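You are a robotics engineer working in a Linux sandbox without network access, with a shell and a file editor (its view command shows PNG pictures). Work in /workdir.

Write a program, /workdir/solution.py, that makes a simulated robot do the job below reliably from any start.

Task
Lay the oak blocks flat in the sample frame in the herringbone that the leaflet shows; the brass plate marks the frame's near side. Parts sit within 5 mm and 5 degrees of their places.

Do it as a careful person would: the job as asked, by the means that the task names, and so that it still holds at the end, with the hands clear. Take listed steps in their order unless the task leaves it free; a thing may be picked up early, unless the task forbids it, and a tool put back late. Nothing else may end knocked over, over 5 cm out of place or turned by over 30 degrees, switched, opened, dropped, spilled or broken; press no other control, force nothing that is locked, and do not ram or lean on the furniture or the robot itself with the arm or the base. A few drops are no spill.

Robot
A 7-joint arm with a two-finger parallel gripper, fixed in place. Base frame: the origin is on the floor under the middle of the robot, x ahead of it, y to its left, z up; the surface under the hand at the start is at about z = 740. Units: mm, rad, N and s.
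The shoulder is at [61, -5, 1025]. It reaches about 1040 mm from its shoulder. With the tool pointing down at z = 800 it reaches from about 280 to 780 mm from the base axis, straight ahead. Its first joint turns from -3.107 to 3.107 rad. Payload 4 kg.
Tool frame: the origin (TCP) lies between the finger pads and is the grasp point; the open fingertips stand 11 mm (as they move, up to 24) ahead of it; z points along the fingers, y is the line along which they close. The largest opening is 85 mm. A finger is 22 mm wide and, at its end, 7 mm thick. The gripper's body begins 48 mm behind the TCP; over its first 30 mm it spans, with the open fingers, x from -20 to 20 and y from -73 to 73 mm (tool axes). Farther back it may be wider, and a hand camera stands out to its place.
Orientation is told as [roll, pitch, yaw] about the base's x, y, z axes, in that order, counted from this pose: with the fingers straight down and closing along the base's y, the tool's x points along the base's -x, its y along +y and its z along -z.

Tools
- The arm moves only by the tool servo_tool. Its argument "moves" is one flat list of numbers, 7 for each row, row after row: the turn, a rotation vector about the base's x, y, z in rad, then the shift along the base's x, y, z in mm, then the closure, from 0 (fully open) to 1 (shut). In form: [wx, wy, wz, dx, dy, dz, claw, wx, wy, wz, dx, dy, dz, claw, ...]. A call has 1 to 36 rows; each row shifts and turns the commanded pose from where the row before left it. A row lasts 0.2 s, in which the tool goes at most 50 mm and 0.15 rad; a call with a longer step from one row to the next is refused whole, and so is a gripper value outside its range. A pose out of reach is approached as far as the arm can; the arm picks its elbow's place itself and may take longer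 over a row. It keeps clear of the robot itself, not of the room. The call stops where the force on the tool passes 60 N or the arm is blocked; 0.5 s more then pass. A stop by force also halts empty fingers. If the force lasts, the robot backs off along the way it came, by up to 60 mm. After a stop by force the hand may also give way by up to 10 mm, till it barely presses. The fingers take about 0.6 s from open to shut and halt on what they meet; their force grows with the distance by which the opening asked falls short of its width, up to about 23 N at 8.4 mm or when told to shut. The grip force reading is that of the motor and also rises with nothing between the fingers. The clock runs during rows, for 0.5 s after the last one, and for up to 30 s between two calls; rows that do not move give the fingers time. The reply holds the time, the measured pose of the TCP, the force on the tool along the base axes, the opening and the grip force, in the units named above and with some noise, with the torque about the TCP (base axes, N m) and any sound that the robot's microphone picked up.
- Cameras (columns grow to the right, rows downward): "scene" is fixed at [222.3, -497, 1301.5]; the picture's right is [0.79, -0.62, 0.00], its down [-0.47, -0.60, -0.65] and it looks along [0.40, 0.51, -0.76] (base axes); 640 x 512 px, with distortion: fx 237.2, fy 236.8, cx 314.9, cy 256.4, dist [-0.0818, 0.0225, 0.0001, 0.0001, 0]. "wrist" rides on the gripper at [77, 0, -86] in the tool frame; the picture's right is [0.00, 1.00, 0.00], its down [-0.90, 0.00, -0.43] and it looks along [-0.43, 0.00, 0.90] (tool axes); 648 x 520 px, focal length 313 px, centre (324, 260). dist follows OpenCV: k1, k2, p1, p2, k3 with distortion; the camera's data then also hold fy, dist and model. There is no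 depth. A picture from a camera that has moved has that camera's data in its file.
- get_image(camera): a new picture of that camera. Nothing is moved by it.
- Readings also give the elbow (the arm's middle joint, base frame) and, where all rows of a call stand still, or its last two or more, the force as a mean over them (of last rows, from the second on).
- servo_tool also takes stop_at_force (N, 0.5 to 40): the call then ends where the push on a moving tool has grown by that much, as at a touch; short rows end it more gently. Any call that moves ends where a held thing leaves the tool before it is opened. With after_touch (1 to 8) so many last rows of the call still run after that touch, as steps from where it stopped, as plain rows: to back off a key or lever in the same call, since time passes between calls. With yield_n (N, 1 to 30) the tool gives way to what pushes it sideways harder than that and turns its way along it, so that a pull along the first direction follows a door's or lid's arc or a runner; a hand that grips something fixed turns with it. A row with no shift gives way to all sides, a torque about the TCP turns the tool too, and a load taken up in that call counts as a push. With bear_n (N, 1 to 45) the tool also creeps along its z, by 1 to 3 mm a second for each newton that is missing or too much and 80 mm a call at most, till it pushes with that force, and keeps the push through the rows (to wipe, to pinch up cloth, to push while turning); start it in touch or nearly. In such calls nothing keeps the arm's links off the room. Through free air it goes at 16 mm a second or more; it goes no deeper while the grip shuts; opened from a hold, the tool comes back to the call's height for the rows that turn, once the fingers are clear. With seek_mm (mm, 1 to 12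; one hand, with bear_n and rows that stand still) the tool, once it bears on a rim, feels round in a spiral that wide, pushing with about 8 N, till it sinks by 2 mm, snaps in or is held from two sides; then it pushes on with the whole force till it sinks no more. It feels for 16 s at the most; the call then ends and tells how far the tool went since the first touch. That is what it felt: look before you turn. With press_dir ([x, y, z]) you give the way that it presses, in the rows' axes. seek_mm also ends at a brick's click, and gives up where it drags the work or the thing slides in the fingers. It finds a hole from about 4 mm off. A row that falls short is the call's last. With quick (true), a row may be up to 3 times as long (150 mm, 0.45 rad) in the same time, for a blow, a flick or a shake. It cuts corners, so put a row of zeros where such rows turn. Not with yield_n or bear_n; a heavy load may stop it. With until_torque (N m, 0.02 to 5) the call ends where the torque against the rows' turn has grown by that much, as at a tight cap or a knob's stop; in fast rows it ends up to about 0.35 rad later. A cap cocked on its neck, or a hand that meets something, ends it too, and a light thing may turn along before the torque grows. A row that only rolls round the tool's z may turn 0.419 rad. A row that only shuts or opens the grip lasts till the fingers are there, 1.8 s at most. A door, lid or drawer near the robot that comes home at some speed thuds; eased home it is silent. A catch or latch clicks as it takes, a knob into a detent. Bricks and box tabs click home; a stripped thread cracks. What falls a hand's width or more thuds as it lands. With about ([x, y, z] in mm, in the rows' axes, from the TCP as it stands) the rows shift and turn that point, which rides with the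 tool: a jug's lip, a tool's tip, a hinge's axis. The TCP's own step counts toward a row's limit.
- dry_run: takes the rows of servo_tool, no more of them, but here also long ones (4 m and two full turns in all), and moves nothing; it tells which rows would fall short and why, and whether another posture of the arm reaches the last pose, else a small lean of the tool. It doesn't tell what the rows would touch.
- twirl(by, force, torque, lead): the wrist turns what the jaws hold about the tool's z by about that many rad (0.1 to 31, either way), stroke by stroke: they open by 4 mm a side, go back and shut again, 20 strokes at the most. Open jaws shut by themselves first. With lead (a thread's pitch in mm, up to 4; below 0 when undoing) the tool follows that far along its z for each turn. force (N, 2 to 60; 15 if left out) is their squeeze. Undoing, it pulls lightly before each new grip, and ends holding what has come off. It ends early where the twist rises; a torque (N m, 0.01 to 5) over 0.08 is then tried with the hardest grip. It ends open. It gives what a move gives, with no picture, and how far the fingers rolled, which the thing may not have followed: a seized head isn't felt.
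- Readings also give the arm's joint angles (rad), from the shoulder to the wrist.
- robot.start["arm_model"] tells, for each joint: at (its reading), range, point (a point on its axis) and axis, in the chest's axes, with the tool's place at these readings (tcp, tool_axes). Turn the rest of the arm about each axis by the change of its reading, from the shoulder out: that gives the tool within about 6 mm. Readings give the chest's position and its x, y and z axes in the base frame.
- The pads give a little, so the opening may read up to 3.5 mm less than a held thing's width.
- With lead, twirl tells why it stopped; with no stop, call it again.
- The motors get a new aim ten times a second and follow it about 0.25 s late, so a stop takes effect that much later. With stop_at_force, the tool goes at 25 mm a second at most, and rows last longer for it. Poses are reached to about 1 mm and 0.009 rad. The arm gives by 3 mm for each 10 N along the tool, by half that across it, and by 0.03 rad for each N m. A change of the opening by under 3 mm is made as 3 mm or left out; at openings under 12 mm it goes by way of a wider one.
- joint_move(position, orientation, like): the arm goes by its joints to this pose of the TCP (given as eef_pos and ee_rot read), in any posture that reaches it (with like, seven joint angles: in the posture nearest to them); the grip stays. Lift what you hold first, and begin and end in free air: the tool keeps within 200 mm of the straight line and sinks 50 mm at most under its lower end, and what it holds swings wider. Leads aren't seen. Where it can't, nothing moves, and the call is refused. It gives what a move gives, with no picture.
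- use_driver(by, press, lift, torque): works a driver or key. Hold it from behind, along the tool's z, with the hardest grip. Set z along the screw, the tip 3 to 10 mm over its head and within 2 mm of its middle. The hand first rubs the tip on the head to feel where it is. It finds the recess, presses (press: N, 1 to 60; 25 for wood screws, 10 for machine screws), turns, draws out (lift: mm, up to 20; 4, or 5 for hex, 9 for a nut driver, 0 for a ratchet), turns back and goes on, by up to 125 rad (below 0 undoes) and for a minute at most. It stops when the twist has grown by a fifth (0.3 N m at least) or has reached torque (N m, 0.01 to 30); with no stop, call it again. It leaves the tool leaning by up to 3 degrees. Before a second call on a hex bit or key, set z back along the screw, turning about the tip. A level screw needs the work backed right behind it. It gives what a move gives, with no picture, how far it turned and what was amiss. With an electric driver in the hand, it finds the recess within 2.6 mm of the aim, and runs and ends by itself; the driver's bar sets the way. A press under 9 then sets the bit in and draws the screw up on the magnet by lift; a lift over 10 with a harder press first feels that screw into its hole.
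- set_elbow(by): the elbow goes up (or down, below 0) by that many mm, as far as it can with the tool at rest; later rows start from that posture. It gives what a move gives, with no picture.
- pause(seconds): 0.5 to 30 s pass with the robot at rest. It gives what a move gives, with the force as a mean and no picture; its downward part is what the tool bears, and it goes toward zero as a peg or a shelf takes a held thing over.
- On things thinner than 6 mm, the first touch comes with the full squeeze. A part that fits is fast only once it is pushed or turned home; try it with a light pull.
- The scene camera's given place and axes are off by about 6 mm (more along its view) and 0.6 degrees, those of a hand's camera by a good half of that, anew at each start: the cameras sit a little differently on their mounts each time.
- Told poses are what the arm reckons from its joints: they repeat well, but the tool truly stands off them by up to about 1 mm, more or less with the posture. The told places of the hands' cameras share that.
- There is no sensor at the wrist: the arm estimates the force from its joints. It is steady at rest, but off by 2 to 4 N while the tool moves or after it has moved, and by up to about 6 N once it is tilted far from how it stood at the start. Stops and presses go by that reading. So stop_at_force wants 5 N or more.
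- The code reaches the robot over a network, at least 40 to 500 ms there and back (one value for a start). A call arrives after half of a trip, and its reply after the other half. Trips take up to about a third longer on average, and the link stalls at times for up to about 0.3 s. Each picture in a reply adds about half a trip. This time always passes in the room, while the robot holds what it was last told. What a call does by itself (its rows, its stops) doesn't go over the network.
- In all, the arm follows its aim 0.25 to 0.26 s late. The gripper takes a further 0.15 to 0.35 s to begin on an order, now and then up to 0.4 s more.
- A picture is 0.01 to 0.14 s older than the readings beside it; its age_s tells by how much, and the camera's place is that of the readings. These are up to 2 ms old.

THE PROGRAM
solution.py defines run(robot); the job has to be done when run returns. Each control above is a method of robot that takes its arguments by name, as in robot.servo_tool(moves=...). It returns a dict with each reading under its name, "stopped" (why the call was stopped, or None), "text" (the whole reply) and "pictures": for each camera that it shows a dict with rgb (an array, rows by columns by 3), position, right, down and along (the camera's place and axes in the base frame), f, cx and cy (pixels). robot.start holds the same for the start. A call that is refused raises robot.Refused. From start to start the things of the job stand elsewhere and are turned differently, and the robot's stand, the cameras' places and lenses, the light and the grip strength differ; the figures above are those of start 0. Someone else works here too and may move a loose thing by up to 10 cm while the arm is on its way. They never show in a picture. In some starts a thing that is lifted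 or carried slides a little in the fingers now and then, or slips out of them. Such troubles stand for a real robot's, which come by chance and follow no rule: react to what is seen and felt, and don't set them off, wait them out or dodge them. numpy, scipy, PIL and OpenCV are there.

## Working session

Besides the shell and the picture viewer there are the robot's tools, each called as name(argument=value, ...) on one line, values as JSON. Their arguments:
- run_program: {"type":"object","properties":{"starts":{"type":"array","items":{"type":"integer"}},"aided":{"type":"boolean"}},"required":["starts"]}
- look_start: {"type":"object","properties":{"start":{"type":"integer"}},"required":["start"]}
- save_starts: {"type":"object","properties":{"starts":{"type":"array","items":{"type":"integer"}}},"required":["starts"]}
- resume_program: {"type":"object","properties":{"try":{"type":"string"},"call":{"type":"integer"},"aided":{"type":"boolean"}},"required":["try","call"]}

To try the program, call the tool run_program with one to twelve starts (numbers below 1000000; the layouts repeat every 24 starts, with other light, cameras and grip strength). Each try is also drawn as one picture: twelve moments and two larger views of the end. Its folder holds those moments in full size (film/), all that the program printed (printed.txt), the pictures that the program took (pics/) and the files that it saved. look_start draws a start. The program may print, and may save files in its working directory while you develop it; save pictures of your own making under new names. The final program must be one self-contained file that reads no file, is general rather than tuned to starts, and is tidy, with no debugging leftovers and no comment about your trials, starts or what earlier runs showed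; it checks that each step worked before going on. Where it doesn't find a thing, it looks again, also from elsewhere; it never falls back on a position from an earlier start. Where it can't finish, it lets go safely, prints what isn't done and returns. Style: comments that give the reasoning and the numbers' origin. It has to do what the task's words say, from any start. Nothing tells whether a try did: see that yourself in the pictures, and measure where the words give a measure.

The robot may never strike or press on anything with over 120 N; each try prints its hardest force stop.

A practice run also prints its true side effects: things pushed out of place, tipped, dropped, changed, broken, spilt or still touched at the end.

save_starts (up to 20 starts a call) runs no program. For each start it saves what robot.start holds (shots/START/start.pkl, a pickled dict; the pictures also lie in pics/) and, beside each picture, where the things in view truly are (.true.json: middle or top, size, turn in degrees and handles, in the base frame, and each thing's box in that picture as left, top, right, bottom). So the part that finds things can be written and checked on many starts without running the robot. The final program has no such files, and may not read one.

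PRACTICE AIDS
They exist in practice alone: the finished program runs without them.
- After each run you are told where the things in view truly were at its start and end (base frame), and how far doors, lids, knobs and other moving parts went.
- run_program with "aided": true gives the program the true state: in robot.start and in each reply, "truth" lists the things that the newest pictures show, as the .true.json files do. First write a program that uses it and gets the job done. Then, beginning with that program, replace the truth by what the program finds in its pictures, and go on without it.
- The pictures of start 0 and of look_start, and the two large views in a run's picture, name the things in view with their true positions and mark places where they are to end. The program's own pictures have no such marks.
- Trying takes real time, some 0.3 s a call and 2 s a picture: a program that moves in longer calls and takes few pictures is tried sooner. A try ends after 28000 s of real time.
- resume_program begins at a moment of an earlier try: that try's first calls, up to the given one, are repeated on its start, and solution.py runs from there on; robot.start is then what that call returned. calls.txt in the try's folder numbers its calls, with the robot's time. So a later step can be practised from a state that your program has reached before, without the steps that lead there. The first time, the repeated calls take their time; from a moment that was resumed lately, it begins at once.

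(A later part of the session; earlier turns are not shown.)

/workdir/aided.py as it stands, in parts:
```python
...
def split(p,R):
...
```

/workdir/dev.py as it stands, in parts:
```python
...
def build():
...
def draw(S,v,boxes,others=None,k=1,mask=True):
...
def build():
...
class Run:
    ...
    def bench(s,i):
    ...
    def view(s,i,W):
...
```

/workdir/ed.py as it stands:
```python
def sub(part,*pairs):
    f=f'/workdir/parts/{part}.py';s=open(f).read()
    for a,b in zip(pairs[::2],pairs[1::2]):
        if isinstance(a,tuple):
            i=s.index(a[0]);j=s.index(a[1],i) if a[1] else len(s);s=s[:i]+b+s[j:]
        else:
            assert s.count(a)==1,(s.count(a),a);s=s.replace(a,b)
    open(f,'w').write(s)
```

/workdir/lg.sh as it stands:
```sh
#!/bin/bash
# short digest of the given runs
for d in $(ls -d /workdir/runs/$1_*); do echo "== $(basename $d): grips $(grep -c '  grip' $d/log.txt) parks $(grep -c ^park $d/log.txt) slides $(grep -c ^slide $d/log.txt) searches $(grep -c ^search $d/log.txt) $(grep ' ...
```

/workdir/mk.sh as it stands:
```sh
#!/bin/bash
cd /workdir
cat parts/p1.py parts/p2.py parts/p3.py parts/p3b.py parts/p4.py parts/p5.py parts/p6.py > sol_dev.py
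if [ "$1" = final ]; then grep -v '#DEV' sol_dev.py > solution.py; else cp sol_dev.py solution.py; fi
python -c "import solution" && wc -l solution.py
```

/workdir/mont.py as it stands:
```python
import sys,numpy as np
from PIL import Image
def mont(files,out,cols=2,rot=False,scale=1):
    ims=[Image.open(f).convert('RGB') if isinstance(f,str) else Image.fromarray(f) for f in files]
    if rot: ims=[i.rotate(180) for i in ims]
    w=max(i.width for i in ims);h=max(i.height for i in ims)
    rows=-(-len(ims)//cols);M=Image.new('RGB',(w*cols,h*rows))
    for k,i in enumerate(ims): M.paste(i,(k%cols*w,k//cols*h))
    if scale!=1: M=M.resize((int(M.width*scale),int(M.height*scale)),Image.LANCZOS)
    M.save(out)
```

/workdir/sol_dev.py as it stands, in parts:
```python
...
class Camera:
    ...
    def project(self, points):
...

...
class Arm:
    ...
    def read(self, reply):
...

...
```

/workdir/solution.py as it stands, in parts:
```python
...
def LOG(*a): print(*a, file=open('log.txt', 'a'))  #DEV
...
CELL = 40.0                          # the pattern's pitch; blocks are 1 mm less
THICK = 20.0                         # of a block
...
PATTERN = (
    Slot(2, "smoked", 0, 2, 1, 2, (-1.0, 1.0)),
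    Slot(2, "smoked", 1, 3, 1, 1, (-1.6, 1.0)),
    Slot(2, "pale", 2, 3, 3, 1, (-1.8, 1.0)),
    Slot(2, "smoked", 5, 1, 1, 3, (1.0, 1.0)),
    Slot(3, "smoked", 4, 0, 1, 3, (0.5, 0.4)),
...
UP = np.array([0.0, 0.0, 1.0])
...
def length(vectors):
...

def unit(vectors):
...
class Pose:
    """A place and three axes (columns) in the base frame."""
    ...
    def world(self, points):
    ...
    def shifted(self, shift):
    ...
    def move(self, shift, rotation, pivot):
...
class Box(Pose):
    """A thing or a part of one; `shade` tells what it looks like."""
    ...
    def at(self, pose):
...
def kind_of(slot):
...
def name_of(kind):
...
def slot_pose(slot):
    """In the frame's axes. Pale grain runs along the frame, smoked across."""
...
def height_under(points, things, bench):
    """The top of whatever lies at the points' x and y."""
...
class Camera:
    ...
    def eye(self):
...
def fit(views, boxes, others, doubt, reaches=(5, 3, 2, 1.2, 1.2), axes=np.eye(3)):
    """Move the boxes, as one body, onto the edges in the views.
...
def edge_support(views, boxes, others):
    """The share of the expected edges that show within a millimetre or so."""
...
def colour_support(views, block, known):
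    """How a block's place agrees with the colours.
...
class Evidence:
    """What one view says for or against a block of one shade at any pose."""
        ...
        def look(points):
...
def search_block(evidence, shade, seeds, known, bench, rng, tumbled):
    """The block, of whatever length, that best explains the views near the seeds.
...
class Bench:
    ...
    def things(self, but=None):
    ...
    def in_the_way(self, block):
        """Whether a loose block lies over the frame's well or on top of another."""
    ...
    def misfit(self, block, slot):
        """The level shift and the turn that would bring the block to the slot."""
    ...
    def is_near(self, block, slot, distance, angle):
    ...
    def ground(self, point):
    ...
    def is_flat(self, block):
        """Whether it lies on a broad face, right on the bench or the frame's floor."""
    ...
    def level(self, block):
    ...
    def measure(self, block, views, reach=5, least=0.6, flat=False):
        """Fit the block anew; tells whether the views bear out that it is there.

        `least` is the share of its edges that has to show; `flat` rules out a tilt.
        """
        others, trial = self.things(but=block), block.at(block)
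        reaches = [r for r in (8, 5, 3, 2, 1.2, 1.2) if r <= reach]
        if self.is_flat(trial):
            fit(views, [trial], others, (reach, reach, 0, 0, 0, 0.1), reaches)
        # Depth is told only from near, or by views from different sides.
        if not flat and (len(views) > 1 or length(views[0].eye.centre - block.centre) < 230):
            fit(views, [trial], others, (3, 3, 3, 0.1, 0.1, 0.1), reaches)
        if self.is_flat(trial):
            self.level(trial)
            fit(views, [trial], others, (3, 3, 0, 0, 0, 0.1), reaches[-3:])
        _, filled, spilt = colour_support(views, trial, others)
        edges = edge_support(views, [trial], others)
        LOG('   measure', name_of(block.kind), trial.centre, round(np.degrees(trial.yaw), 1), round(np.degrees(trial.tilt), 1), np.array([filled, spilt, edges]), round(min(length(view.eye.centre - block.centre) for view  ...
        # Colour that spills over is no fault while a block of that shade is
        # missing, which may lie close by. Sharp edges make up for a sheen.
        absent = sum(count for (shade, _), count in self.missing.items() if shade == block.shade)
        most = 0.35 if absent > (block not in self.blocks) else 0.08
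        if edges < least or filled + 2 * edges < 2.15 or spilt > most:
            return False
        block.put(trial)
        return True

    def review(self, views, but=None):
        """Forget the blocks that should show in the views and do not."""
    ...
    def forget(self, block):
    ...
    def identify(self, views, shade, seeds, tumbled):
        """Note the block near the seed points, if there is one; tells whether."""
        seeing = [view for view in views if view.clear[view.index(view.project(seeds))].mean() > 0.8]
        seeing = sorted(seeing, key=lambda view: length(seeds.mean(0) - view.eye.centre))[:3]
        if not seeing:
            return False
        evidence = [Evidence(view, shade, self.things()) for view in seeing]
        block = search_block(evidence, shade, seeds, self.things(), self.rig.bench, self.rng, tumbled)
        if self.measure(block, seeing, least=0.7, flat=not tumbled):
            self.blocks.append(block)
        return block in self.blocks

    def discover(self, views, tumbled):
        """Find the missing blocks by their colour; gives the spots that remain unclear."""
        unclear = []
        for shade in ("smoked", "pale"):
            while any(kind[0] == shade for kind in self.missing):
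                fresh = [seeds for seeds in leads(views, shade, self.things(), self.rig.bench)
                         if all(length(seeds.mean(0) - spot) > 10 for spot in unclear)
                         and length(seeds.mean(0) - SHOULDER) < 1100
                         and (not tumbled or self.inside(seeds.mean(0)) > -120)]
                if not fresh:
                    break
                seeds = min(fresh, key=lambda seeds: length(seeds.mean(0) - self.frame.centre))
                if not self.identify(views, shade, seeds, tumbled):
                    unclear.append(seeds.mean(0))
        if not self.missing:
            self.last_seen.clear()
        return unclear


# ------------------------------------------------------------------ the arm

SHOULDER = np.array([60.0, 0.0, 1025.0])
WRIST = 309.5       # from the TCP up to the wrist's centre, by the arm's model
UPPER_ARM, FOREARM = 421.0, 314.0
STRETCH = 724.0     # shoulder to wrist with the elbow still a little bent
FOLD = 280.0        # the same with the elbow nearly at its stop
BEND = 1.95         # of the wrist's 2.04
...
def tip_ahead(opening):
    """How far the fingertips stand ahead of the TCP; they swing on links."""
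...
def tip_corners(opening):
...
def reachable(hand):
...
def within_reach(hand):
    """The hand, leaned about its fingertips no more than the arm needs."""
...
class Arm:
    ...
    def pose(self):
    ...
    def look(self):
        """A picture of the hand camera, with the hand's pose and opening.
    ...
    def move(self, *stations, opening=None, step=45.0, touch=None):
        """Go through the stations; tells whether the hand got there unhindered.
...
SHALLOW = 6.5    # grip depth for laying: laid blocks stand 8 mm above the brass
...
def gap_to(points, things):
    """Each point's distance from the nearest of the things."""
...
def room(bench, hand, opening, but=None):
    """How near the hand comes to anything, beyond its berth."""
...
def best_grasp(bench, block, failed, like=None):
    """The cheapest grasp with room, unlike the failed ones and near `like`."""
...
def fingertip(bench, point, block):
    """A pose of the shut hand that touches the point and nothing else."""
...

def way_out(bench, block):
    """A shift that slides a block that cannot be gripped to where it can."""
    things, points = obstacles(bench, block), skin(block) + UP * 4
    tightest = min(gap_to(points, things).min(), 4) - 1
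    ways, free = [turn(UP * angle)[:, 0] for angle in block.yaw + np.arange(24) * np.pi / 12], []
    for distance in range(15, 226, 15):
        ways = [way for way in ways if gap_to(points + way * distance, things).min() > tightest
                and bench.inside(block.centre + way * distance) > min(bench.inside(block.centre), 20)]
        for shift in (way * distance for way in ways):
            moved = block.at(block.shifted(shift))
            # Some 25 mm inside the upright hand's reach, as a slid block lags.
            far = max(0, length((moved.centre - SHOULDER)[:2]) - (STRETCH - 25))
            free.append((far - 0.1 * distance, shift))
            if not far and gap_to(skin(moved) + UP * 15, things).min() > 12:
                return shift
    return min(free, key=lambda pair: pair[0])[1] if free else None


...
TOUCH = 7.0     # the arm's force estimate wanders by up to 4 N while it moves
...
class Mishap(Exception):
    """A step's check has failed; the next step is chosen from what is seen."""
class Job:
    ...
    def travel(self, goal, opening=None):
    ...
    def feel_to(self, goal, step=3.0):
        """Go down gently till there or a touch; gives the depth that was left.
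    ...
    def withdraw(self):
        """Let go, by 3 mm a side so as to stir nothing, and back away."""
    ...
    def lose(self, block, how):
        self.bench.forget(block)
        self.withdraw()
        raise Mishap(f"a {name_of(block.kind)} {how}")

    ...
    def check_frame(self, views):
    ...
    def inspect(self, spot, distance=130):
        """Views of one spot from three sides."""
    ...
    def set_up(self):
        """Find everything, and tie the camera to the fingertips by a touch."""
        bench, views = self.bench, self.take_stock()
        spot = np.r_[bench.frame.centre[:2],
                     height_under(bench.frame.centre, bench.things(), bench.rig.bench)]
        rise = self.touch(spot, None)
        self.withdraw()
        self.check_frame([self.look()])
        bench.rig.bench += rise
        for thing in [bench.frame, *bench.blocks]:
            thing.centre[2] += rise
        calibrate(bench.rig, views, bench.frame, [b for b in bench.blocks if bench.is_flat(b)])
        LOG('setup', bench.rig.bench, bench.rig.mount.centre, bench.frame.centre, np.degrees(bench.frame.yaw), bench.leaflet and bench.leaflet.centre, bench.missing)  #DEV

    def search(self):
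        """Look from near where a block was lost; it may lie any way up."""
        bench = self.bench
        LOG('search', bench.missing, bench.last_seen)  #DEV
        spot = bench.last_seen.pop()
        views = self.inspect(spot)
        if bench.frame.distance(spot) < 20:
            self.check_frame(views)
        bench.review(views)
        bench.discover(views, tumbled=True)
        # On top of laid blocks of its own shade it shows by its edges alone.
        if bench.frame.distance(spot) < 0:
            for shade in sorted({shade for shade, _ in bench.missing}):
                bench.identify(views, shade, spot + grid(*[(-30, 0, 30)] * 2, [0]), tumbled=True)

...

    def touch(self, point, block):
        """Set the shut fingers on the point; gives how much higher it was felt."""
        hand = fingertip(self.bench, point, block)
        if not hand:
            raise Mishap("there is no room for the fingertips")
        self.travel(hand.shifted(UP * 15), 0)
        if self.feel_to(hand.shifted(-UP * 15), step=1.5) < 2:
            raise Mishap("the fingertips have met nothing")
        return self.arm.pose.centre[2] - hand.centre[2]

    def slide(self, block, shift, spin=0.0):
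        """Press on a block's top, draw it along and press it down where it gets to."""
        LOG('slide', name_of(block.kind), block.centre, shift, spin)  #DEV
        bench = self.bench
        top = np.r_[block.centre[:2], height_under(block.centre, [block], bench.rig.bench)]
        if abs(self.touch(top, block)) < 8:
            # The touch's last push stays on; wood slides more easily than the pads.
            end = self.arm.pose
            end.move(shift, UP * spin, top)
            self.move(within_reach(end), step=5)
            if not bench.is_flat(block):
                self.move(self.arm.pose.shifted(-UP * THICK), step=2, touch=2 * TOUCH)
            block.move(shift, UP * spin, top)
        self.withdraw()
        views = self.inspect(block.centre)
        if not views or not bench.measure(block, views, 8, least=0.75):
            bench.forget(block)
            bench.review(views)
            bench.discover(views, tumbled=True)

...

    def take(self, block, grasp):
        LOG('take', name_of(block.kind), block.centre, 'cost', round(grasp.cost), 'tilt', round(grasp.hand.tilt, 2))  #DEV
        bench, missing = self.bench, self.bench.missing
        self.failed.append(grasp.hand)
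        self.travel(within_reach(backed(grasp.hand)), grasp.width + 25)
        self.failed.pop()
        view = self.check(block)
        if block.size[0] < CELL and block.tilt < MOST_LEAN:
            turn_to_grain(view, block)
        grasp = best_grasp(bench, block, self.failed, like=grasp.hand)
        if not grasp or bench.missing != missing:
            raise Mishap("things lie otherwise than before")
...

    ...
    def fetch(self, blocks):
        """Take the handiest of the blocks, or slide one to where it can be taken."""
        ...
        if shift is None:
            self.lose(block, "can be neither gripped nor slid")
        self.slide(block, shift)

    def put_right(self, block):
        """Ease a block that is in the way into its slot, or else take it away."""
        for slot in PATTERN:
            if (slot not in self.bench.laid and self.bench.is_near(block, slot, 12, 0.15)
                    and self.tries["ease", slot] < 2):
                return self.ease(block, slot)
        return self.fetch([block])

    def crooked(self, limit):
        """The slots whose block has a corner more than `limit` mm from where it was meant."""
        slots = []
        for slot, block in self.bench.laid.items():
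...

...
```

```bash
cd /workdir; ./mk.sh; grep -n 'SABOTAGE\|^slide\|^park\|^take\|^stock\|MISHAP\|seat\|forget' runs/019_start22/log.txt | cut -c1-130 | sed -n '1,75p'
```

```text
1824 solution.py
1:stock Counter({('pale', (119.0, 39.0, 20.0)): 3, ('smoked', (79.0, 39.0, 20.0)): 2, ('smoked', (39.0, 39.0, 20.0)): 2, ('smoked'
52:take short smoked block [590.11 288.6  749.49] cost 1 tilt 0.0
67:   seat [ -1. -10.] [10.  1.] entry [-1.  1.] passage [ 1.5 -1.5]
79:take square smoked block [ 441.91 -292.51  749.49] cost 2 tilt 0.0
94:   seat [ -1.65 -10.  ] [10.  1.] entry [1.05 1.  ] passage [-1.6 -1.5]
106:take long pale block [ 547.05 -249.12  749.49] cost 6 tilt 0.0
116:SABOTAGE drop 2 [-2.63  1.46 29.  ] -0.0010649940747757825
119:   forget long pale block [671.16  44.94 796.79]
122:MISHAP a long pale block DROPPED
133:slide long pale block [668.99  41.55 767.49] [2.85 1.54 0.  ] -0.02481267119069752
147:slide long pale block [669.06  41.57 767.49] [2.77 1.52 0.  ] -0.024976747080076134
161:take long smoked block [ 489.18 -138.17  749.49] cost 1 tilt 0.0
171:SABOTAGE frame [-66.   -22.28   0.  ]
176:MISHAP the frame does not show where it was
177:park [ 560.27 -159.68  776.19]
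187:stock Counter()
223:take long smoked block [ 560.76 -160.05  749.49] cost 2 tilt 0.0
238:   seat [ -0.51 -10.  ] [1. 1.] entry [2.19 1.  ] passage [-0.3 -1.5]
250:take long smoked block [314.76 185.65 749.49] cost 6 tilt 0.0
260:SABOTAGE drop 4 [17.25 -7.3  29.  ] 0.3680342891587537
263:   forget long smoked block [609.78  -8.09 796.69]
266:MISHAP a long smoked block DROPPED
278:take long smoked block [610.1   -8.43 787.33] cost 2 tilt 0.02
293:   seat [-10.  -1.] [ 1.02 -1.77] entry [-1.68 -4.47] passage [0.5 0.4]
304:take long pale block [488.02 419.63 749.49] cost 5 tilt 0.0
314:SABOTAGE drop 5 [ 5.94 -1.23 29.  ] 0.035790986967908306
317:   forget long pale block [624.96  73.52 796.69]
320:MISHAP a long pale block DROPPED
332:slide long pale block [626.72  73.28 777.2 ] [ 1.92  5.77 -0.  ] -0.06688872845891458
347:slide long pale block [626.98  73.63 776.69] [ 1.65  5.42 -0.  ] -0.06582030219845181
362:take long pale block [627.23  74.14 777.07] cost 7 tilt 0.17
377:   seat [ -1.15 -10.  ] [-0.06  1.44] entry [-0.6  -1.26] passage [-0.2  1.5]
388:take short smoked block [ 427.2  -212.81  749.49] cost 1 tilt 0.0
398:SABOTAGE drop 6 [-3.64 -0.63 29.  ] 0.02740660772582181
401:   forget short smoked block [566.83  34.97 796.59]
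404:MISHAP a short smoked block DROPPED
416:slide short smoked block [570.38  37.19 770.8 ] [ 1.05 -1.51 -0.  ] 0.012703668677954028
433:slide short smoked block [572.12  35.23 771.91] [-0.7   0.45 -0.  ] -0.0014192248871247592
448:slide short smoked block [572.17  35.15 772.25] [ -7.76 119.75   0.  ] 0.0
463:   forget short smoked block [564.41 154.9  772.25]
467:slide short smoked block [571.82  42.46 770.95] [ -6.24 104.81   0.  ] 0.0
482:   forget short smoked block [565.59 147.27 770.95]
485:take short smoked block [570.25  52.84 767.49] cost 0 tilt 0.0
500:   seat [-10.  -1.] [1.46 1.37] entry [-1.24 -1.33] passage [1.  0.7]
511:take long pale block [659.   410.74 749.49] cost 20 tilt 0.05
521:SABOTAGE drop 7 [26.52 -0.24 29.  ] -0.2934037565389588
524:   forget long pale block [586.94  90.31 797.29]
527:MISHAP a long pale block DROPPED
538:   forget short smoked block [572.15  34.75 767.49]
562:stock Counter({('smoked', (79.0, 39.0, 20.0)): 1})
635:stock Counter({('smoked', (79.0, 39.0, 20.0)): 1})
708:stock Counter({('smoked', (79.0, 39.0, 20.0)): 1})
829:stock Counter({('smoked', (79.0, 39.0, 20.0)): 1, ('pale', (119.0, 39.0, 20.0)): 1})
940:take long pale block [587.99  90.97 787.72] cost 6 tilt 0.01
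956:   seat [ -0.7 -10. ] [1.91 1.8 ] entry [ 0.61 -0.9 ] passage [-0.2  1.5]
961:MISHAP the block has met something on its way in
967:   seat [ -0.7 -10. ] [1.91 1.8 ] entry [ 0.61 -0.9 ] passage [-0.2  1.5]
972:MISHAP the block has met something on its way in
978:   seat [ -0.7 -10. ] [1.91 1.8 ] entry [ 0.61 -0.9 ] passage [-0.2  1.5]
983:MISHAP the block has met something on its way in
984:park [460.48  60.21 775.52]
994:slide short smoked block [646.44 159.97 767.49] [-1.6   1.07  0.  ] 0.003668691716260719
1008:slide square smoked block [668.06 121.67 767.49] [-0.89  1.23  0.  ] -0.0017611567141497808
1022:slide square smoked block [666.25 121.76 767.49] [0.91 1.15 0.  ] -0.0029397197120868412
1036:slide long smoked block [594.94  -4.95 767.49] [-0.92  1.15  0.  ] 0.013396175648765052
1050:slide long smoked block [595.77  -4.54 767.49] [-1.75  0.74  0.  ] 0.0053353830954419035
1064:take long pale block [460.31  59.81 749.49] cost 7 tilt 0.0
1079:   seat [ -2.13 -10.  ] [2.32 1.06] entry [ 0.1  -1.64] passage [-0.2  1.5]
1084:MISHAP the block has met something on its way in
1090:   seat [ -2.13 -10.  ] [2.32 1.06] entry [ 0.1  -1.64] passage [-0.2  1.5]
1095:MISHAP the block has met something on its way in
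1101:   seat [ -2.13 -10.  ] [2.32 1.06] entry [ 0.1  -1.64] passage [-0.2  1.5]
1106:MISHAP the block has met something on its way in
1107:park [459.95  60.39 775.15]
1117:take long pale block [460.39  60.14 749.49] cost 7 tilt 0.0
```

```bash
cd /workdir && awk '/SABOTAGE drop 10/{p=1} p' runs/019_start19/log.txt | grep -v ' mv .*w 8[45]' | cut -c1-175 | head -52
```

```text
SABOTAGE drop 10 [ 2.18 -3.38 29.  ] 0.023086782201382473
      mv 819.8 19 [324.61 162.81 823.67] err [-0.45  0.77  0.6 ] [ 0.31  0.97 -0.54] F [3.4, 0.8, -3.2] w 39.2 q7 -1.834 
      mv 820.9 1 [324.61 162.81 823.67] err [-0.27  0.46  0.36] [ 0.19  0.58 -0.32] F [3.4, 0.6, -3.0] w 50.5 q7 -1.834 
   forget square pale block [324.04 163.21 797.71]
      mv 822.1 3 [324.51 163.31 838.67] err [-0.1   0.54 -0.  ] [ 0.03  0.01 -0.02] F [1.9, -1.8, -1.9] w 50.5 q7 -1.789 
      mv 823.0 2 [324.31 163.51 863.77] err [-0.2   0.26  0.1 ] [-0.55 -1.9  -0.02] F [3.3, 1.1, -1.7] w 70.5 q7 -1.717 
MISHAP a square pale block DROPPED
search Counter({('pale', (39.0, 39.0, 20.0)): 1}) [array([324.04, 163.21, 760.11])]
      look 117 cpu 138
      look 118 cpu 139
      look 119 cpu 139
   frame [ 0.32 -0.14  0.  ] -0.06 0.97
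  lead pale [322.19 160.19 760.11] 2016 3 [7280. 2984. 1300.]
   measure square pale block [324.97 161.84 777.36] 165.2 5.9 [0.99 0.   0.95] 208
slide square pale block [324.97 161.84 777.36] [ 0.99 -3.36 -0.  ] -0.05596770351613811
      mv 846.6 6 [324.8  162.62 825.93] err [-0.17  0.79 -0.48] [ 0.16 10.11  5.45] F [1.1, -0.4, 0.9] w 0.0 q7 0.22 
      mv 850.1 21 [325.7  162.32 809.53] err [ 0.73  0.49 13.12] [ 0.16 10.11  5.45] F [0.5, -0.4, 0.6] w 0.0 q7 0.202 stopped in row 15: the force on the tool chan
      mv 851.3 2 [325.4  162.32 809.44] err [-0.13  0.11  2.9 ] [ 4.44 -9.02 -5.14] F [1.9, -1.1, 7.1] w 0.0 q7 0.187 
      mv 852.2 2 [325.01 161.09 808.74] err [-1.41  2.15 -0.7 ] [2.05 6.79 6.91] F [0.1, 3.1, 4.4] w 0.0 q7 0.15 
      mv 853.8 12 [325.41 159.39 808.54] err [ 0.4 -1.7 19.8] [ 5.87 -0.22 -0.13] F [2.6, 0.1, 0.9] w 0.0 q7 0.155 stopped in row 5: the force on the tool chang
      mv 854.9 3 [326.61 158.29 824.04] err [ 1.09 -0.92  0.5 ] [-13.7   -4.02  -9.07] F [1.4, -1.7, -1.9] w 0.0 q7 0.166 
      mv 856.4 2 [326.11 158.59 848.94] err [-0.58  0.27 -0.1 ] [ 3.7  -2.57  1.9 ] F [2.8, -2.6, -3.0] w 70.0 q7 0.194 
      look 120 cpu 146
      look 121 cpu 146
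      look 122 cpu 146
   measure square pale block [325.27 159.44 771.69] 162.0 10.8 [0.99 0.   0.94] 225
slide square pale block [325.27 159.44 771.69] [ 0.69 -0.96 -0.  ] -0.0001030119120803974
      mv 876.7 32 [324.3  162.05 822.1 ] err [-0.96  2.6   1.23] [-2.19  2.   -1.5 ] F [1.9, -0.2, 0.5] w 0.0 q7 0.243 
      mv 879.7 22 [324.3  161.15 808.7 ] err [-0.96  1.7  17.83] [-1.33  2.52 -1.5 ] F [2.3, -0.6, 0.0] w 0.0 q7 0.227 stopped in row 12: the force on the tool chan
      mv 880.6 2 [324.3  161.05 808.5 ] err [-0.16  0.18  2.78] [ 1.   -1.78  0.02] F [1.5, -1.8, 6.9] w 0.0 q7 0.227 
      mv 881.6 2 [324.4  160.94 808.51] err [-0.6   0.86  0.  ] [0.65 2.68 4.11] F [0.0, -0.8, 7.2] w 0.0 q7 0.232 
      mv 883.2 12 [325.2  160.44 808.8 ] err [ 0.8  -0.5  20.29] [-1.21 -7.78 -1.97] F [2.8, -0.4, 1.1] w 0.0 q7 0.227 stopped in row 4: the force on the tool chang
      mv 884.4 3 [325.6  160.24 823.69] err [ 0.46 -0.21 -0.1 ] [-2.26 -0.24  0.01] F [0.2, -0.2, -1.7] w 0.0 q7 0.253 
      mv 885.8 2 [325.2  160.24 848.09] err [-0.29 -0.08 -0.6 ] [ 2.03 -3.48  1.04] F [3.3, -0.3, -1.6] w 70.0 q7 0.293 
      look 123 cpu 147
      look 124 cpu 147
      look 125 cpu 147
   measure square pale block [325.25 159.39 771.63] 162.0 9.9 [0.99 0.   0.95] 225
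   forget square pale block [325.25 159.39 771.63]
      mv 901.3 2 [320.19 176.75 941.44] err [-0.54 -0.34  0.5 ] [-0.04  0.05  0.01] F [2.6, -0.5, -1.4] w 70.0 q7 -2.255 
MISHAP a square pale block can be neither gripped nor slid
search Counter({('pale', (39.0, 39.0, 20.0)): 1}) [array([325.25, 159.39, 760.11])]
      look 126 cpu 148
      look 127 cpu 148
      look 128 cpu 149
   frame [-0.07  0.16  0.  ] 0.01 0.97
  lead pale [322.58 158.61 760.11] 1888 3 [6280. 1914.  700.]
   measure square pale block [325.22 159.61 771.8 ] -108.5 11.7 [0.99 0.   0.91] 211
   forget square pale block [325.22 159.61 771.8 ]
      mv 923.5 2 [339.33 146.91 929.77] err [ 0.03  0.15 -0.3 ] [-1.49  1.3   0.03] F [3.1, -0.2, -1.4] w 70.0 q7 0.756 
MISHAP a square pale block can be neither gripped nor slid
search Counter({('pale', (39.0, 39.0, 20.0)): 1}) [array([325.22, 159.61, 760.11])]
```

```bash
cd /workdir && sed -n '133,146p;416,447p;527,562p' runs/019_start22/log.txt | grep -v ' mv .*w \(8[45]\|70\|69\)' | cut -c1-165; sed -n '562,940p' runs/019_start22/log.txt | grep -B1 'measure.*smoked block \[5[67]' | cut -c1-130 | head -12; cat > t.py <<'EOF'
from dev import *
S=build();S.LOG=lambda*a:0
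R=Run(S,'019_start22');L=open(R.dir+'/log.txt').read().split('\n');I=[int(l.split()[1]) for l in L[527:538] if 'look' in l]
ims=[]
for i in I[:2]:
    W=R.bench(i);v=R.view(i,W);ims.append(draw(S,v,W.blocks,mask=False)[:440])
R=Run(S,'019_start19')
for i in (123,124):
    W=R.bench(i);v=R.view(i,W);p=v.project(np.array([325,160,772.])).astype(int)
    ims.append(cv2.resize(v.rgb.clip(0,255).astype('u1')[p[1]-73:p[1]+73,p[0]-108:p[0]+108],(648,440),interpolation=cv2.INTER_CUBIC))
mont(ims,'pics/a.png',2,scale=.8)
EOF
python t.py
```

```text
slide long pale block [668.99  41.55 767.49] [2.85 1.54 0.  ] -0.02481267119069752
      mv 171.6 32 [667.33  42.04 815.8 ] err [-1.66  0.49 -0.68] [-0.19  1.27  2.66] F [-0.9, -0.1, 1.8] w 0.0 q7 1.386 
      mv 175.2 21 [667.93  41.95 801.6 ] err [-1.05  0.39 15.12] [-1.18  1.21 -5.34] F [0.4, -0.7, 1.9] w 0.0 q7 1.375 stopped in row 14: the force on the tool chan
      mv 176.2 2 [668.03  41.95 801.6 ] err [-0.11  0.08  2.99] [ 2.17 -1.85 -0.02] F [-1.0, -0.9, 5.5] w 0.0 q7 1.375 
      mv 177.3 2 [671.24  43.16 801.6 ] err [ 0.34 -0.34  0.  ] [0.05 0.03 1.79] F [-3.4, -0.8, 4.5] w 0.0 q7 1.358 
      mv 178.5 3 [671.64  43.16 813.6 ] err [ 0.41  0.01 -3.  ] [ 0.05  0.03 -0.03] F [0.0, -1.0, 0.6] w 0.0 q7 1.361 
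      look 23 cpu 34
      look 24 cpu 34
      look 25 cpu 34
   measure long pale block [669.06  41.57 767.49] -85.1 0.0 [0.98 0.   0.99] 227
slide short smoked block [570.38  37.19 770.8 ] [ 1.05 -1.51 -0.  ] 0.012703668677954028
      mv 567.6 6 [569.83  37.1  819.85] err [-0.55 -0.08 -0.  ] [ 5.2  -0.16 -4.42] F [-0.7, 0.3, 0.7] w 0.0 q7 1.005 
      mv 571.0 21 [570.53  36.7  805.65] err [ 0.15 -0.48 15.8 ] [ 5.2  -0.16 -4.42] F [-0.8, -0.5, -0.5] w 0.0 q7 0.995 stopped in row 13: the force on the tool cha
      mv 572.0 2 [570.23  37.   802.95] err [-0.27  0.21  0.3 ] [ 0.01  0.03 -0.04] F [-0.3, -0.7, 0.6] w 0.0 q7 0.993 
      mv 573.7 10 [570.43  37.11 801.35] err [ 0.05 -0.08 11.49] [0.92 3.55 1.58] F [-1.0, -0.8, 0.3] w 0.0 q7 0.998 stopped in row 5: the force on the tool chang
      mv 574.7 2 [570.53  37.11 801.25] err [ 0.11 -0.02  2.9 ] [ 0.31 -3.96 -1.04] F [-1.5, -0.8, 5.9] w 0.0 q7 0.995 
      mv 575.8 2 [570.72  37.01 801.25] err [-0.85  1.42  0.  ] [ 0.1  -0.97  3.25] F [-4.0, 1.4, 5.9] w 0.0 q7 1.011 
      mv 577.6 12 [571.02  36.01 801.35] err [ 0.3 -1.  20.1] [-0.16  2.02 -1.04] F [-1.2, 0.3, 1.1] w 0.0 q7 1.012 stopped in row 6: the force on the tool chang
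      mv 578.8 3 [570.42  35.11 816.15] err [-0.61 -0.88 -0.2 ] [ 0.19 -1.96 -0.04] F [0.0, -0.5, -0.4] w 0.0 q7 1.026 
      look 76 cpu 83
      look 77 cpu 83
      look 78 cpu 84
   measure short smoked block [572.12  35.23 771.91] 3.7 5.4 [1.   0.   0.83] 227
slide short smoked block [572.12  35.23 771.91] [-0.7   0.45 -0.  ] -0.0014192248871247592
      mv 602.4 32 [571.25  36.26 820.2 ] err [-0.87  1.04 -0.75] [ 2.21  0.67 -5.11] F [-0.3, 0.0, 0.5] w 0.0 q7 0.995 
      mv 606.2 21 [571.75  35.66 801.5 ] err [-0.37  0.44 10.55] [ 2.21  0.67 -5.11] F [-0.9, 0.2, -0.1] w 0.0 q7 0.983 stopped in row 16: the force on the tool chan
      mv 607.3 2 [571.85  35.66 801.4 ] err [-0.    0.12  2.9 ] [ 0.06 -0.02 -0.09] F [-2.4, 0.1, 5.6] w 0.0 q7 0.981 
      mv 608.4 2 [571.95  35.66 801.4 ] err [ 0.8  -0.45 -0.  ] [ 0.32 -4.01  8.33] F [-1.3, 0.1, 5.4] w 0.0 q7 0.986 
      mv 610.1 12 [571.75  35.56 801.4 ] err [-0.2 -0.1 20. ] [-0.22  3.97 -0.09] F [-0.3, -0.6, 2.4] w 0.0 q7 0.99 stopped in row 6: the force on the tool chang
      mv 611.4 3 [570.35  35.56 816.1 ] err [-1.41  0.03 -0.3 ] [ 0.2  -2.02 -0.09] F [-0.1, 0.3, 0.9] w 0.0 q7 1.002 
      look 79 cpu 85
      look 80 cpu 85
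      look 81 cpu 86
   measure short smoked block [572.17  35.15 772.25] 3.7 5.4 [1.   0.   0.79] 227
MISHAP a long pale block DROPPED
search Counter({('pale', (119.0, 39.0, 20.0)): 1}) [array([586.94,  90.31, 759.49])]
      look 94 cpu 103
      look 95 cpu 103
      look 96 cpu 103
   frame [ 0.18 -0.02  0.  ] 0.01 1.0
   measure long pale block [630.4   79.52 767.49] -85.4 0.0 [0.97 0.25 0.73] 214
   measure short smoked block [572.87  33.61 770.68] -176.3 5.9 [0.57 0.   0.78] 212
   forget short smoked block [572.15  34.75 767.49]
  lead smoked [606.46  35.23 759.49] 416 3 [ 427. 1481.  805.]
   measure short smoked block [572.66  33.4  770.07] 3.5 4.5 [0.56 0.   0.73] 212
  lead smoked [540.56  31.81 759.49] 688 3 [2547. 1882. 1620.]
   measure square smoked block [544.85  30.77 785.53] 94.8 76.7 [0.83 0.02 0.32] 197
  lead pale [582.77  84.68 759.49] 5840 3 [ 6080. 11677. 17359.]
   measure long pale block [588.04  90.7  787.31] 77.0 0.8 [0.99 0.   0.99] 200
  lead smoked [586.94  90.31 759.49] 144 3 [2304. 1690. 1546.]
   measure square smoked block [544.36  30.93 785.48] 26.7 75.8 [0.81 0.03 0.29] 198
search Counter({('smoked', (79.0, 39.0, 20.0)): 1}) [array([572.15,  34.75, 759.49])]
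      look 97 cpu 131
      look 98 cpu 131
      look 99 cpu 132
   frame [-0.12 -0.04  0.  ] 0.01 0.99
   measure long smoked block [594.85  -4.95 767.49] 3.1 0.0 [1.   0.19 0.8 ] 216
  lead smoked [605.33  33.33 759.49] 576 3 [1632. 2107. 1512.]
   measure short smoked block [575.58  21.63 794.21] 171.1 80.7 [0.84 0.03 0.22] 188
  lead smoked [545.67  32.56 759.49] 1152 3 [2754. 2240. 1531.]
   measure square smoked block [543.94  32.57 787.77] 95.7 82.6 [0.71 0.01 0.47] 199
  lead smoked [572.15  34.75 759.49] 144 3 [2777. 2263. 1508.]
   measure square smoked block [543.99  32.59 787.81] 95.5 82.8 [0.71 0.01 0.47] 198
stock Counter({('smoked', (79.0, 39.0, 20.0)): 1})
  lead smoked [601.57  32.61 759.49] 736 3 [612. 777. 226.]
   measure short smoked block [578.27  10.98 787.49] 3.3 0.0 [0.88 0.11 0.11] 174
--
  lead smoked [602.47  34.89 759.49] 752 3 [1789. 1840. 1288.]
   measure short smoked block [579.62  11.54 788.98] 166.0 15.4 [0.94 0.14 0.16] 195
--
  lead smoked [601.57  32.61 759.49] 144 3 [2054. 1837. 1275.]
   measure square smoked block [560.18  22.8  783.97] 167.8 81.7 [0.97 0.19 0.38] 201
--
  lead smoked [608.    30.8  759.49] 480 3 [2079. 2148. 1635.]
   measure short smoked block [570.4   13.38 785.87] -12.5 13.2 [0.93 0.12 0.14] 197
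--
```

View /workdir/pics/a.png

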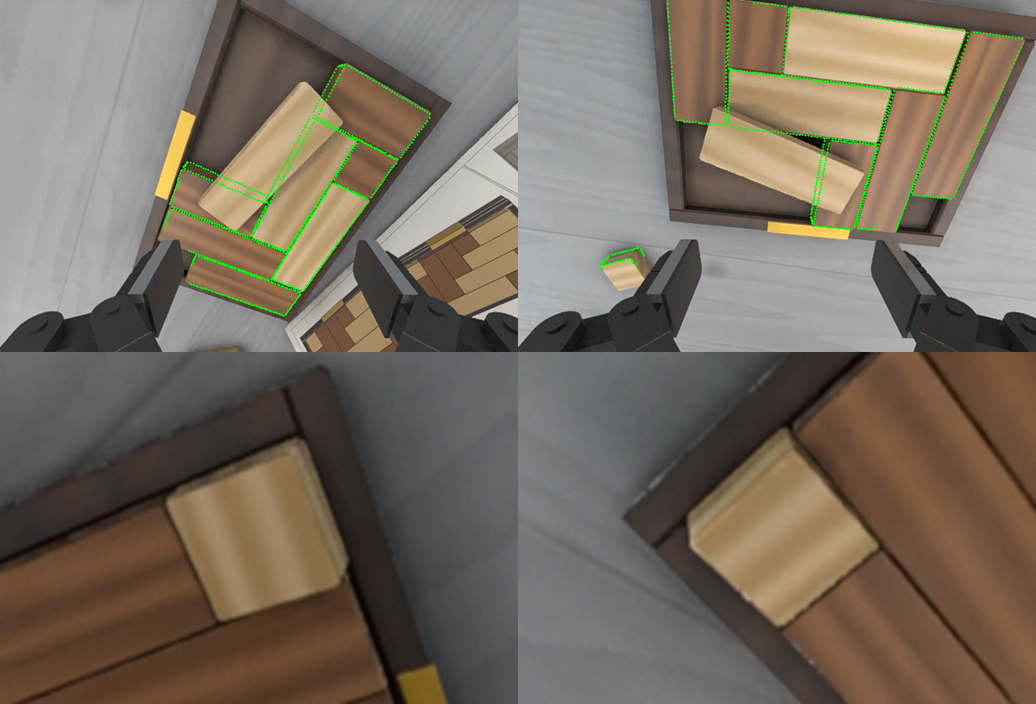

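```bash
cd /workdir && cat > t.py <<'EOF'
from ed import sub
sub('p3b',
('        others, trial = self.things(but=block)','        _, filled, spilt = colour_support(views, trial'),
'''        others, trial = self.things(but=block), block.at(block)
        reaches = [r for r in (8, 5, 3, 2, 1.2, 1.2) if r <= reach]
        if self.is_flat(trial):
            fit(views, [trial], others, (reach, reach, 0, 0, 0, 0.1), reaches)
        # Depth is told only from near, or by views from different sides.
        if not flat and (len(views) > 1 or length(views[0].eye.centre - block.centre) < 230):
            fit(views, [trial], others, (3, 3, 3, 0.1, 0.1, 0.1), reaches)
        # A neighbour's edge can feign a slight tilt, so a tilt has to fit better.
        if trial.tilt < 0.25:
            lying = trial.at(trial)
            self.level(lying)
            fit(views, [lying], others, (3, 3, 0, 0, 0, 0.1), reaches[-4:])
            if self.is_flat(trial) or (edge_support(views, [lying], others)
                                       > edge_support(views, [trial], others)):
                trial = lying
''',
('        evidence = [Evidence(view, shade, self.things())','    def discover'),
'''        known = self.things()
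        # A random search seldom hits a hole as tight as a slot: try those first.
        for slot in PATTERN:
            block = Box(np.zeros(3), np.eye(3), kind_of(slot)[1], shade).at(self.frame @ slot_pose(slot))
            if (slot.shade == shade and block.kind in self.missing and block.distance(seeds).min() < 5
                    and gap_to(block.centre, known) > 5 and colour_support(seeing, block, known)[1] > 0.8
                    and self.measure(block, seeing, 3, least=0.75)):
                break
        else:
            evidence = [Evidence(view, shade, known) for view in seeing]
            block = search_block(evidence, shade, seeds, known, self.rig.bench, self.rng, tumbled)
            if not self.measure(block, seeing, least=0.7, flat=not tumbled):
                return False
        self.blocks.append(block)
        return True

''',
'''        if not self.missing:
            self.last_seen.clear()
        return unclear
''','''        if not self.missing:
            self.last_seen.clear()
        return unclear

    def update(self, views):
        """Take in views from near. A fallen block may hide others, so it comes first."""
        self.discover(views, tumbled=True)
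        missing = self.missing
        self.review(views)
        if self.missing != missing:
            self.discover(views, tumbled=True)
''')
sub('p5',
'def way_out(','''def pusher(bench, block, way):
    """A pose of the shut hand behind the block, flat on to `way`, and the gap between."""
    extent = (block.half / np.maximum(np.abs(way @ block.axes), 1e-6)).min()
    top = height_under(block.centre - way * (extent - 8), [block], bench.rig.bench)
    for gap, side in itertools.product((5, 2.5, 10), (1, -1)):
        # The back of a fingertip lies 7 mm from the middle of the shut hand.
        x, y, _ = block.centre - way * (extent + gap + 7)
        hand = within_reach(Pose([x, y, top - SHALLOW + 1 + tip_ahead(0)],
                                 np.column_stack([np.cross(way, UP) * side, way * side, UP])))
        if reachable(hand) and room(bench, hand, 0) > 0.8:
            return hand, gap
    return None, 0


def way_out(''')
sub('p6',
'''        bench.review(views)
        bench.discover(views, tumbled=True)
        # On top''','''        bench.update(views)
        # On top''',
('    def slide(self','    def take(self'),
'''    def follow_up(self, block):
        """Back off from a block that was slid or pushed, and see where it has got to."""
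        bench = self.bench
        self.withdraw()
        views = self.inspect(block.centre)
        if bench.in_the_way(block):
            self.check_frame(views)
        if not views or not bench.measure(block, views, 8, least=0.75):
            bench.forget(block)
        bench.update(views)

    def slide(self, block, shift):
        """Draw a block along by its top; the touch's last push stays on for that."""
        LOG('slide', name_of(block.kind), block.centre, shift)  #DEV
        if abs(self.touch(block.centre, block)) < 8:
            self.move(within_reach(self.arm.pose.shifted(shift)), step=5)
            block.centre += shift
        self.follow_up(block)

    def ease(self, block, slot):
        """Push a block that has missed its slot toward it, and press it down."""
        bench = self.bench
        self.tries["ease", slot] += 1
        shift = bench.misfit(block, slot)[0] + bench.frame.axes[:, :2] @ slot.offset
        hangs = not bench.is_flat(block)
        if hangs:
            # Its high side rests on something, and has to come 2 mm clear of that.
            shift += 2 * unit(block.axes[:, 2] * np.sign(block.axes[2, 2]) * (1, 1, 0))
        LOG('ease', name_of(block.kind), block.centre, shift)  #DEV
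        for axis in sorted(bench.frame.axes.T[:2], key=lambda axis: -abs(axis @ shift)):
            way, distance = axis * np.sign(axis @ shift), abs(axis @ shift)
            hand, gap = pusher(bench, block, way) if distance > 0.7 else (None, 0)
            if hand:
                self.travel(hand.shifted(UP * 15), 0)
                if self.feel_to(hand) < 2:
                    self.move(hand.shifted(way * (gap + distance)), step=2, touch=TOUCH)
                    block.centre += way * max(0, (self.arm.pose.centre - hand.centre) @ way - gap)
                    self.move(self.arm.pose.shifted(-way * 2.5))
        if hangs:
            self.touch(block.centre, block)
            self.move(self.arm.pose.shifted(-UP * THICK), step=2, touch=2 * TOUCH)
            felt = self.arm.pose.world(tip_corners(0))[:, 2].min()
            if felt < bench.ground(block.centre) + THICK + 1.5:
                bench.level(block)
        self.follow_up(block)

''',
('    def touch(self','        if not hand:\n            raise Mishap("there is no room'),
'''    def touch(self, spot, block=None):
        """Set the shut fingers on what lies at the spot; gives how much higher it was felt."""
        top = height_under(spot, [block] if block else self.bench.things(), self.bench.rig.bench)
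        hand = fingertip(self.bench, np.r_[spot[:2], top], block)
''',
('        spot = np.r_[bench.frame.centre[:2],','        self.withdraw()\n        self.check_frame([self.look()])'),
'''        rise = self.touch(bench.frame.centre)
''',
'''            self.lose(block, "can be neither gripped nor slid")
''','''            raise Mishap(f"a {name_of(block.kind)} can be neither gripped nor slid")
''',
('    def put_right(self','    def crooked'),
'''    def put_right(self, block):
        """Take up a block that is in the way or, if it offers no hold, ease it into its slot."""
        bench = self.bench
        slots = [slot for slot in PATTERN if slot not in bench.laid and self.tries["ease", slot] < 5
                 and bench.is_near(block, slot, 1.5 * CELL, 0.4) and block.tilt < 0.5]
        if slots and (self.tries[block] % 3 == 0 or not best_grasp(bench, block, self.failed)):
            self.ease(block, slots[0])
        else:
            self.fetch([block])

''')
EOF
python t.py && ./mk.sh && cat harness.py >> solution.py
```

```text
1878 solution.py
```

run_program(starts=[22,19,8], aided=true)

```text
start 22: the program ran to its end; ended at 862 s after 402 calls; force stops 0; side effects: none; picture: runs/020_start22/film.png
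truly, at the start (base frame, mm): sample frame middle [608.0, 58.0, 755.0], turned -87.0 degrees; short smoked oak block middle [426.0, -212.0, 750.0], turned -15.0 degrees; square smoked oak block middle [537.0, -386.0, 750.0], turned 85.0 degrees; long pale oak block middle [658.0, 411.0, 750.0], turned -114.0 degrees; long smoked oak block middle [314.0, 187.0, 750.0], turned 146.0 degrees; long pale oak block middle [546.0, -248.0, 750.0], turned 37.0 degrees; long smoked oak block middle [488.0, -137.0, 750.0], turned -5.0 degrees; long pale oak block middle [487.0, 421.0, 750.0], turned 167.0 degrees; short smoked oak block middle [589.0, 290.0, 750.0], turned 35.0 degrees; short pale oak block middle [675.0, -212.0, 750.0], turned 40.0 degrees; square smoked oak block middle [442.0, -291.0, 750.0], turned 81.0 degrees; square pale oak block middle [421.0, 243.0, 750.0], turned -63.0 degrees
truly, at the end (base frame, mm): sample frame middle [609.0, 59.0, 755.0], turned -86.0 degrees; short smoked oak block middle [571.0, 35.0, 768.0], turned 4.0 degrees; square smoked oak block middle [549.0, 74.0, 768.0], turned 4.0 degrees; long pale oak block middle [587.0, 116.0, 768.0], turned 94.0 degrees; long smoked oak block middle [593.0, -3.0, 768.0], turned -176.0 degrees; long pale oak block middle [671.0, 43.0, 768.0], turned 94.0 degrees; long smoked oak block middle [636.0, -40.0, 768.0], turned 4.0 degrees; long pale oak block middle [629.0, 79.0, 768.0], turned -86.0 degrees; short smoked oak block middle [643.0, 162.0, 768.0], turned 4.0 degrees; short pale oak block middle [546.0, 133.0, 768.0], turned 94.0 degrees; square smoked oak block middle [666.0, 123.0, 768.0], turned -176.0 degrees; square pale oak block middle [555.0, -45.0, 768.0], turned -87.0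 degrees; leaflet middle [844.0, 95.0, 873.0], turned -95.0 degrees
11 of 11 blocks lie in their places.

start 19: the program ran to its end; ended at 770 s after 368 calls; force stops 0; side effects: none; picture: runs/020_start19/film.png
truly, at the start (base frame, mm): sample frame middle [402.0, 72.0, 755.0], turned 162.0 degrees; short smoked oak block middle [559.0, -150.0, 750.0], turned 119.0 degrees; square smoked oak block middle [344.0, -113.0, 750.0], turned -150.0 degrees; long pale oak block middle [602.0, 446.0, 750.0], turned 18.0 degrees; long smoked oak block middle [522.0, 339.0, 750.0], turned -1.0 degrees; long pale oak block middle [547.0, -248.0, 750.0], turned 15.0 degrees; long smoked oak block middle [658.0, 50.0, 750.0], turned 74.0 degrees; long pale oak block middle [450.0, 267.0, 750.0], turned -169.0 degrees; short smoked oak block middle [442.0, 430.0, 750.0], turned -179.0 degrees; short pale oak block middle [688.0, -141.0, 750.0], turned 178.0 degrees; square smoked oak block middle [636.0, -67.0, 750.0], turned -95.0 degrees; square pale oak block middle [614.0, 162.0, 750.0], turned -14.0 degrees
truly, at the end (base frame, mm): sample frame middle [402.0, 72.0, 755.0], turned 162.0 degrees; short smoked oak block middle [485.0, 2.0, 768.0], turned 72.0 degrees; square smoked oak block middle [441.0, -5.0, 768.0], turned 72.0 degrees; long pale oak block middle [464.0, 71.0, 768.0], turned -17.0 degrees; long smoked oak block middle [351.0, 109.0, 768.0], turned 72.0 degrees; long pale oak block middle [415.0, 45.0, 768.0], turned -18.0 degrees; long smoked oak block middle [300.0, 83.0, 768.0], turned 72.0 degrees; long pale oak block middle [366.0, 20.0, 768.0], turned 162.0 degrees; short smoked oak block middle [394.0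, 115.0, 768.0], turned -108.0 degrees; short pale oak block middle [495.0, 104.0, 768.0], turned 162.0 degrees; square smoked oak block middle [438.0, 122.0, 768.0], turned -108.0 degrees; square pale oak block middle [325.0, 159.0, 768.0], turned -18.0 degrees
11 of 11 blocks lie in their places.

start 8: the program ran to its end; ended at 881 s after 427 calls; force stops 0; side effects: none; picture: runs/020_start8/film.png
truly, at the start (base frame, mm): sample frame middle [503.0, 29.0, 755.0], turned 179.0 degrees; short smoked oak block middle [782.0, -321.0, 750.0], turned -37.0 degrees; square smoked oak block middle [480.0, -426.0, 750.0], turned 28.0 degrees; long pale oak block middle [541.0, 407.0, 750.0], turned 12.0 degrees; long smoked oak block middle [405.0, 238.0, 750.0], turned -24.0 degrees; long pale oak block middle [547.0, -285.0, 750.0], turned -165.0 degrees; long smoked oak block middle [745.0, -43.0, 750.0], turned 76.0 degrees; long pale oak block middle [566.0, 212.0, 750.0], turned 3.0 degrees; short smoked oak block middle [742.0, 318.0, 750.0], turned 77.0 degrees; short pale oak block middle [663.0, -402.0, 750.0], turned -97.0 degrees; square smoked oak block middle [653.0, -156.0, 750.0], turned 22.0 degrees; square pale oak block middle [731.0, 159.0, 750.0], turned -153.0 degrees
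truly, at the end (base frame, mm): sample frame middle [503.0, 29.0, 755.0], turned 179.0 degrees; short smoked oak block middle [483.0, 67.0, 768.0], turned 89.0 degrees; square smoked oak block middle [523.0, 87.0, 768.0], turned 89.0 degrees; long pale oak block middle [522.0, 7.0, 768.0], turned -1.0 degrees; long smoked oak block middle [402.0, 9.0, 768.0], turned 89.0 degrees; long pale oak block middle [484.0, -32.0, 768.0], turned 179.0 degrees; long smoked oak block middle [444.0, 49.0, 768.0], turned 89.0 degrees; long pale oak block middle [563.0, 46.0, 768.0], turned -1.0 degrees; short smoked oak block middle [603.0, -14.0, 768.0], turned 89.0 degrees; short pale oak block middle [583.0, 86.0, 768.0], turned 179.0 degrees; square smoked oak block middle [563.0, -33.0, 768.0], turned 89.0 degrees; square pale oak block middle [405.0, 89.0, 768.0], turned 179.0 degrees; leaflet middle [932.0, -22.0, 873.0], turned -91.0 degrees
11 of 11 blocks lie in their places.
```

```bash
cd /workdir; ./mk.sh; ./lg.sh 020; grep -c ^ease runs/020*/log.txt
```

```text
1878 solution.py
== 020_start19: grips 16 parks 1 slides 0 searches 7       look 96 cpu 88
 6 DROPPED; 2 does not show where it should be; 6 the fingertips have met nothing; 1 the frame does not show where it was;
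== 020_start22: grips 17 parks 1 slides 1 searches 6       look 114 cpu 102
 6 DROPPED; 1 the frame does not show where it was;
== 020_start8: grips 17 parks 3 slides 7 searches 6       look 123 cpu 110
 5 DROPPED; 1 does not show where it should be; 1 the frame does not show where it was;
runs/020_start19/log.txt:6
runs/020_start22/log.txt:5
runs/020_start8/log.txt:1
```

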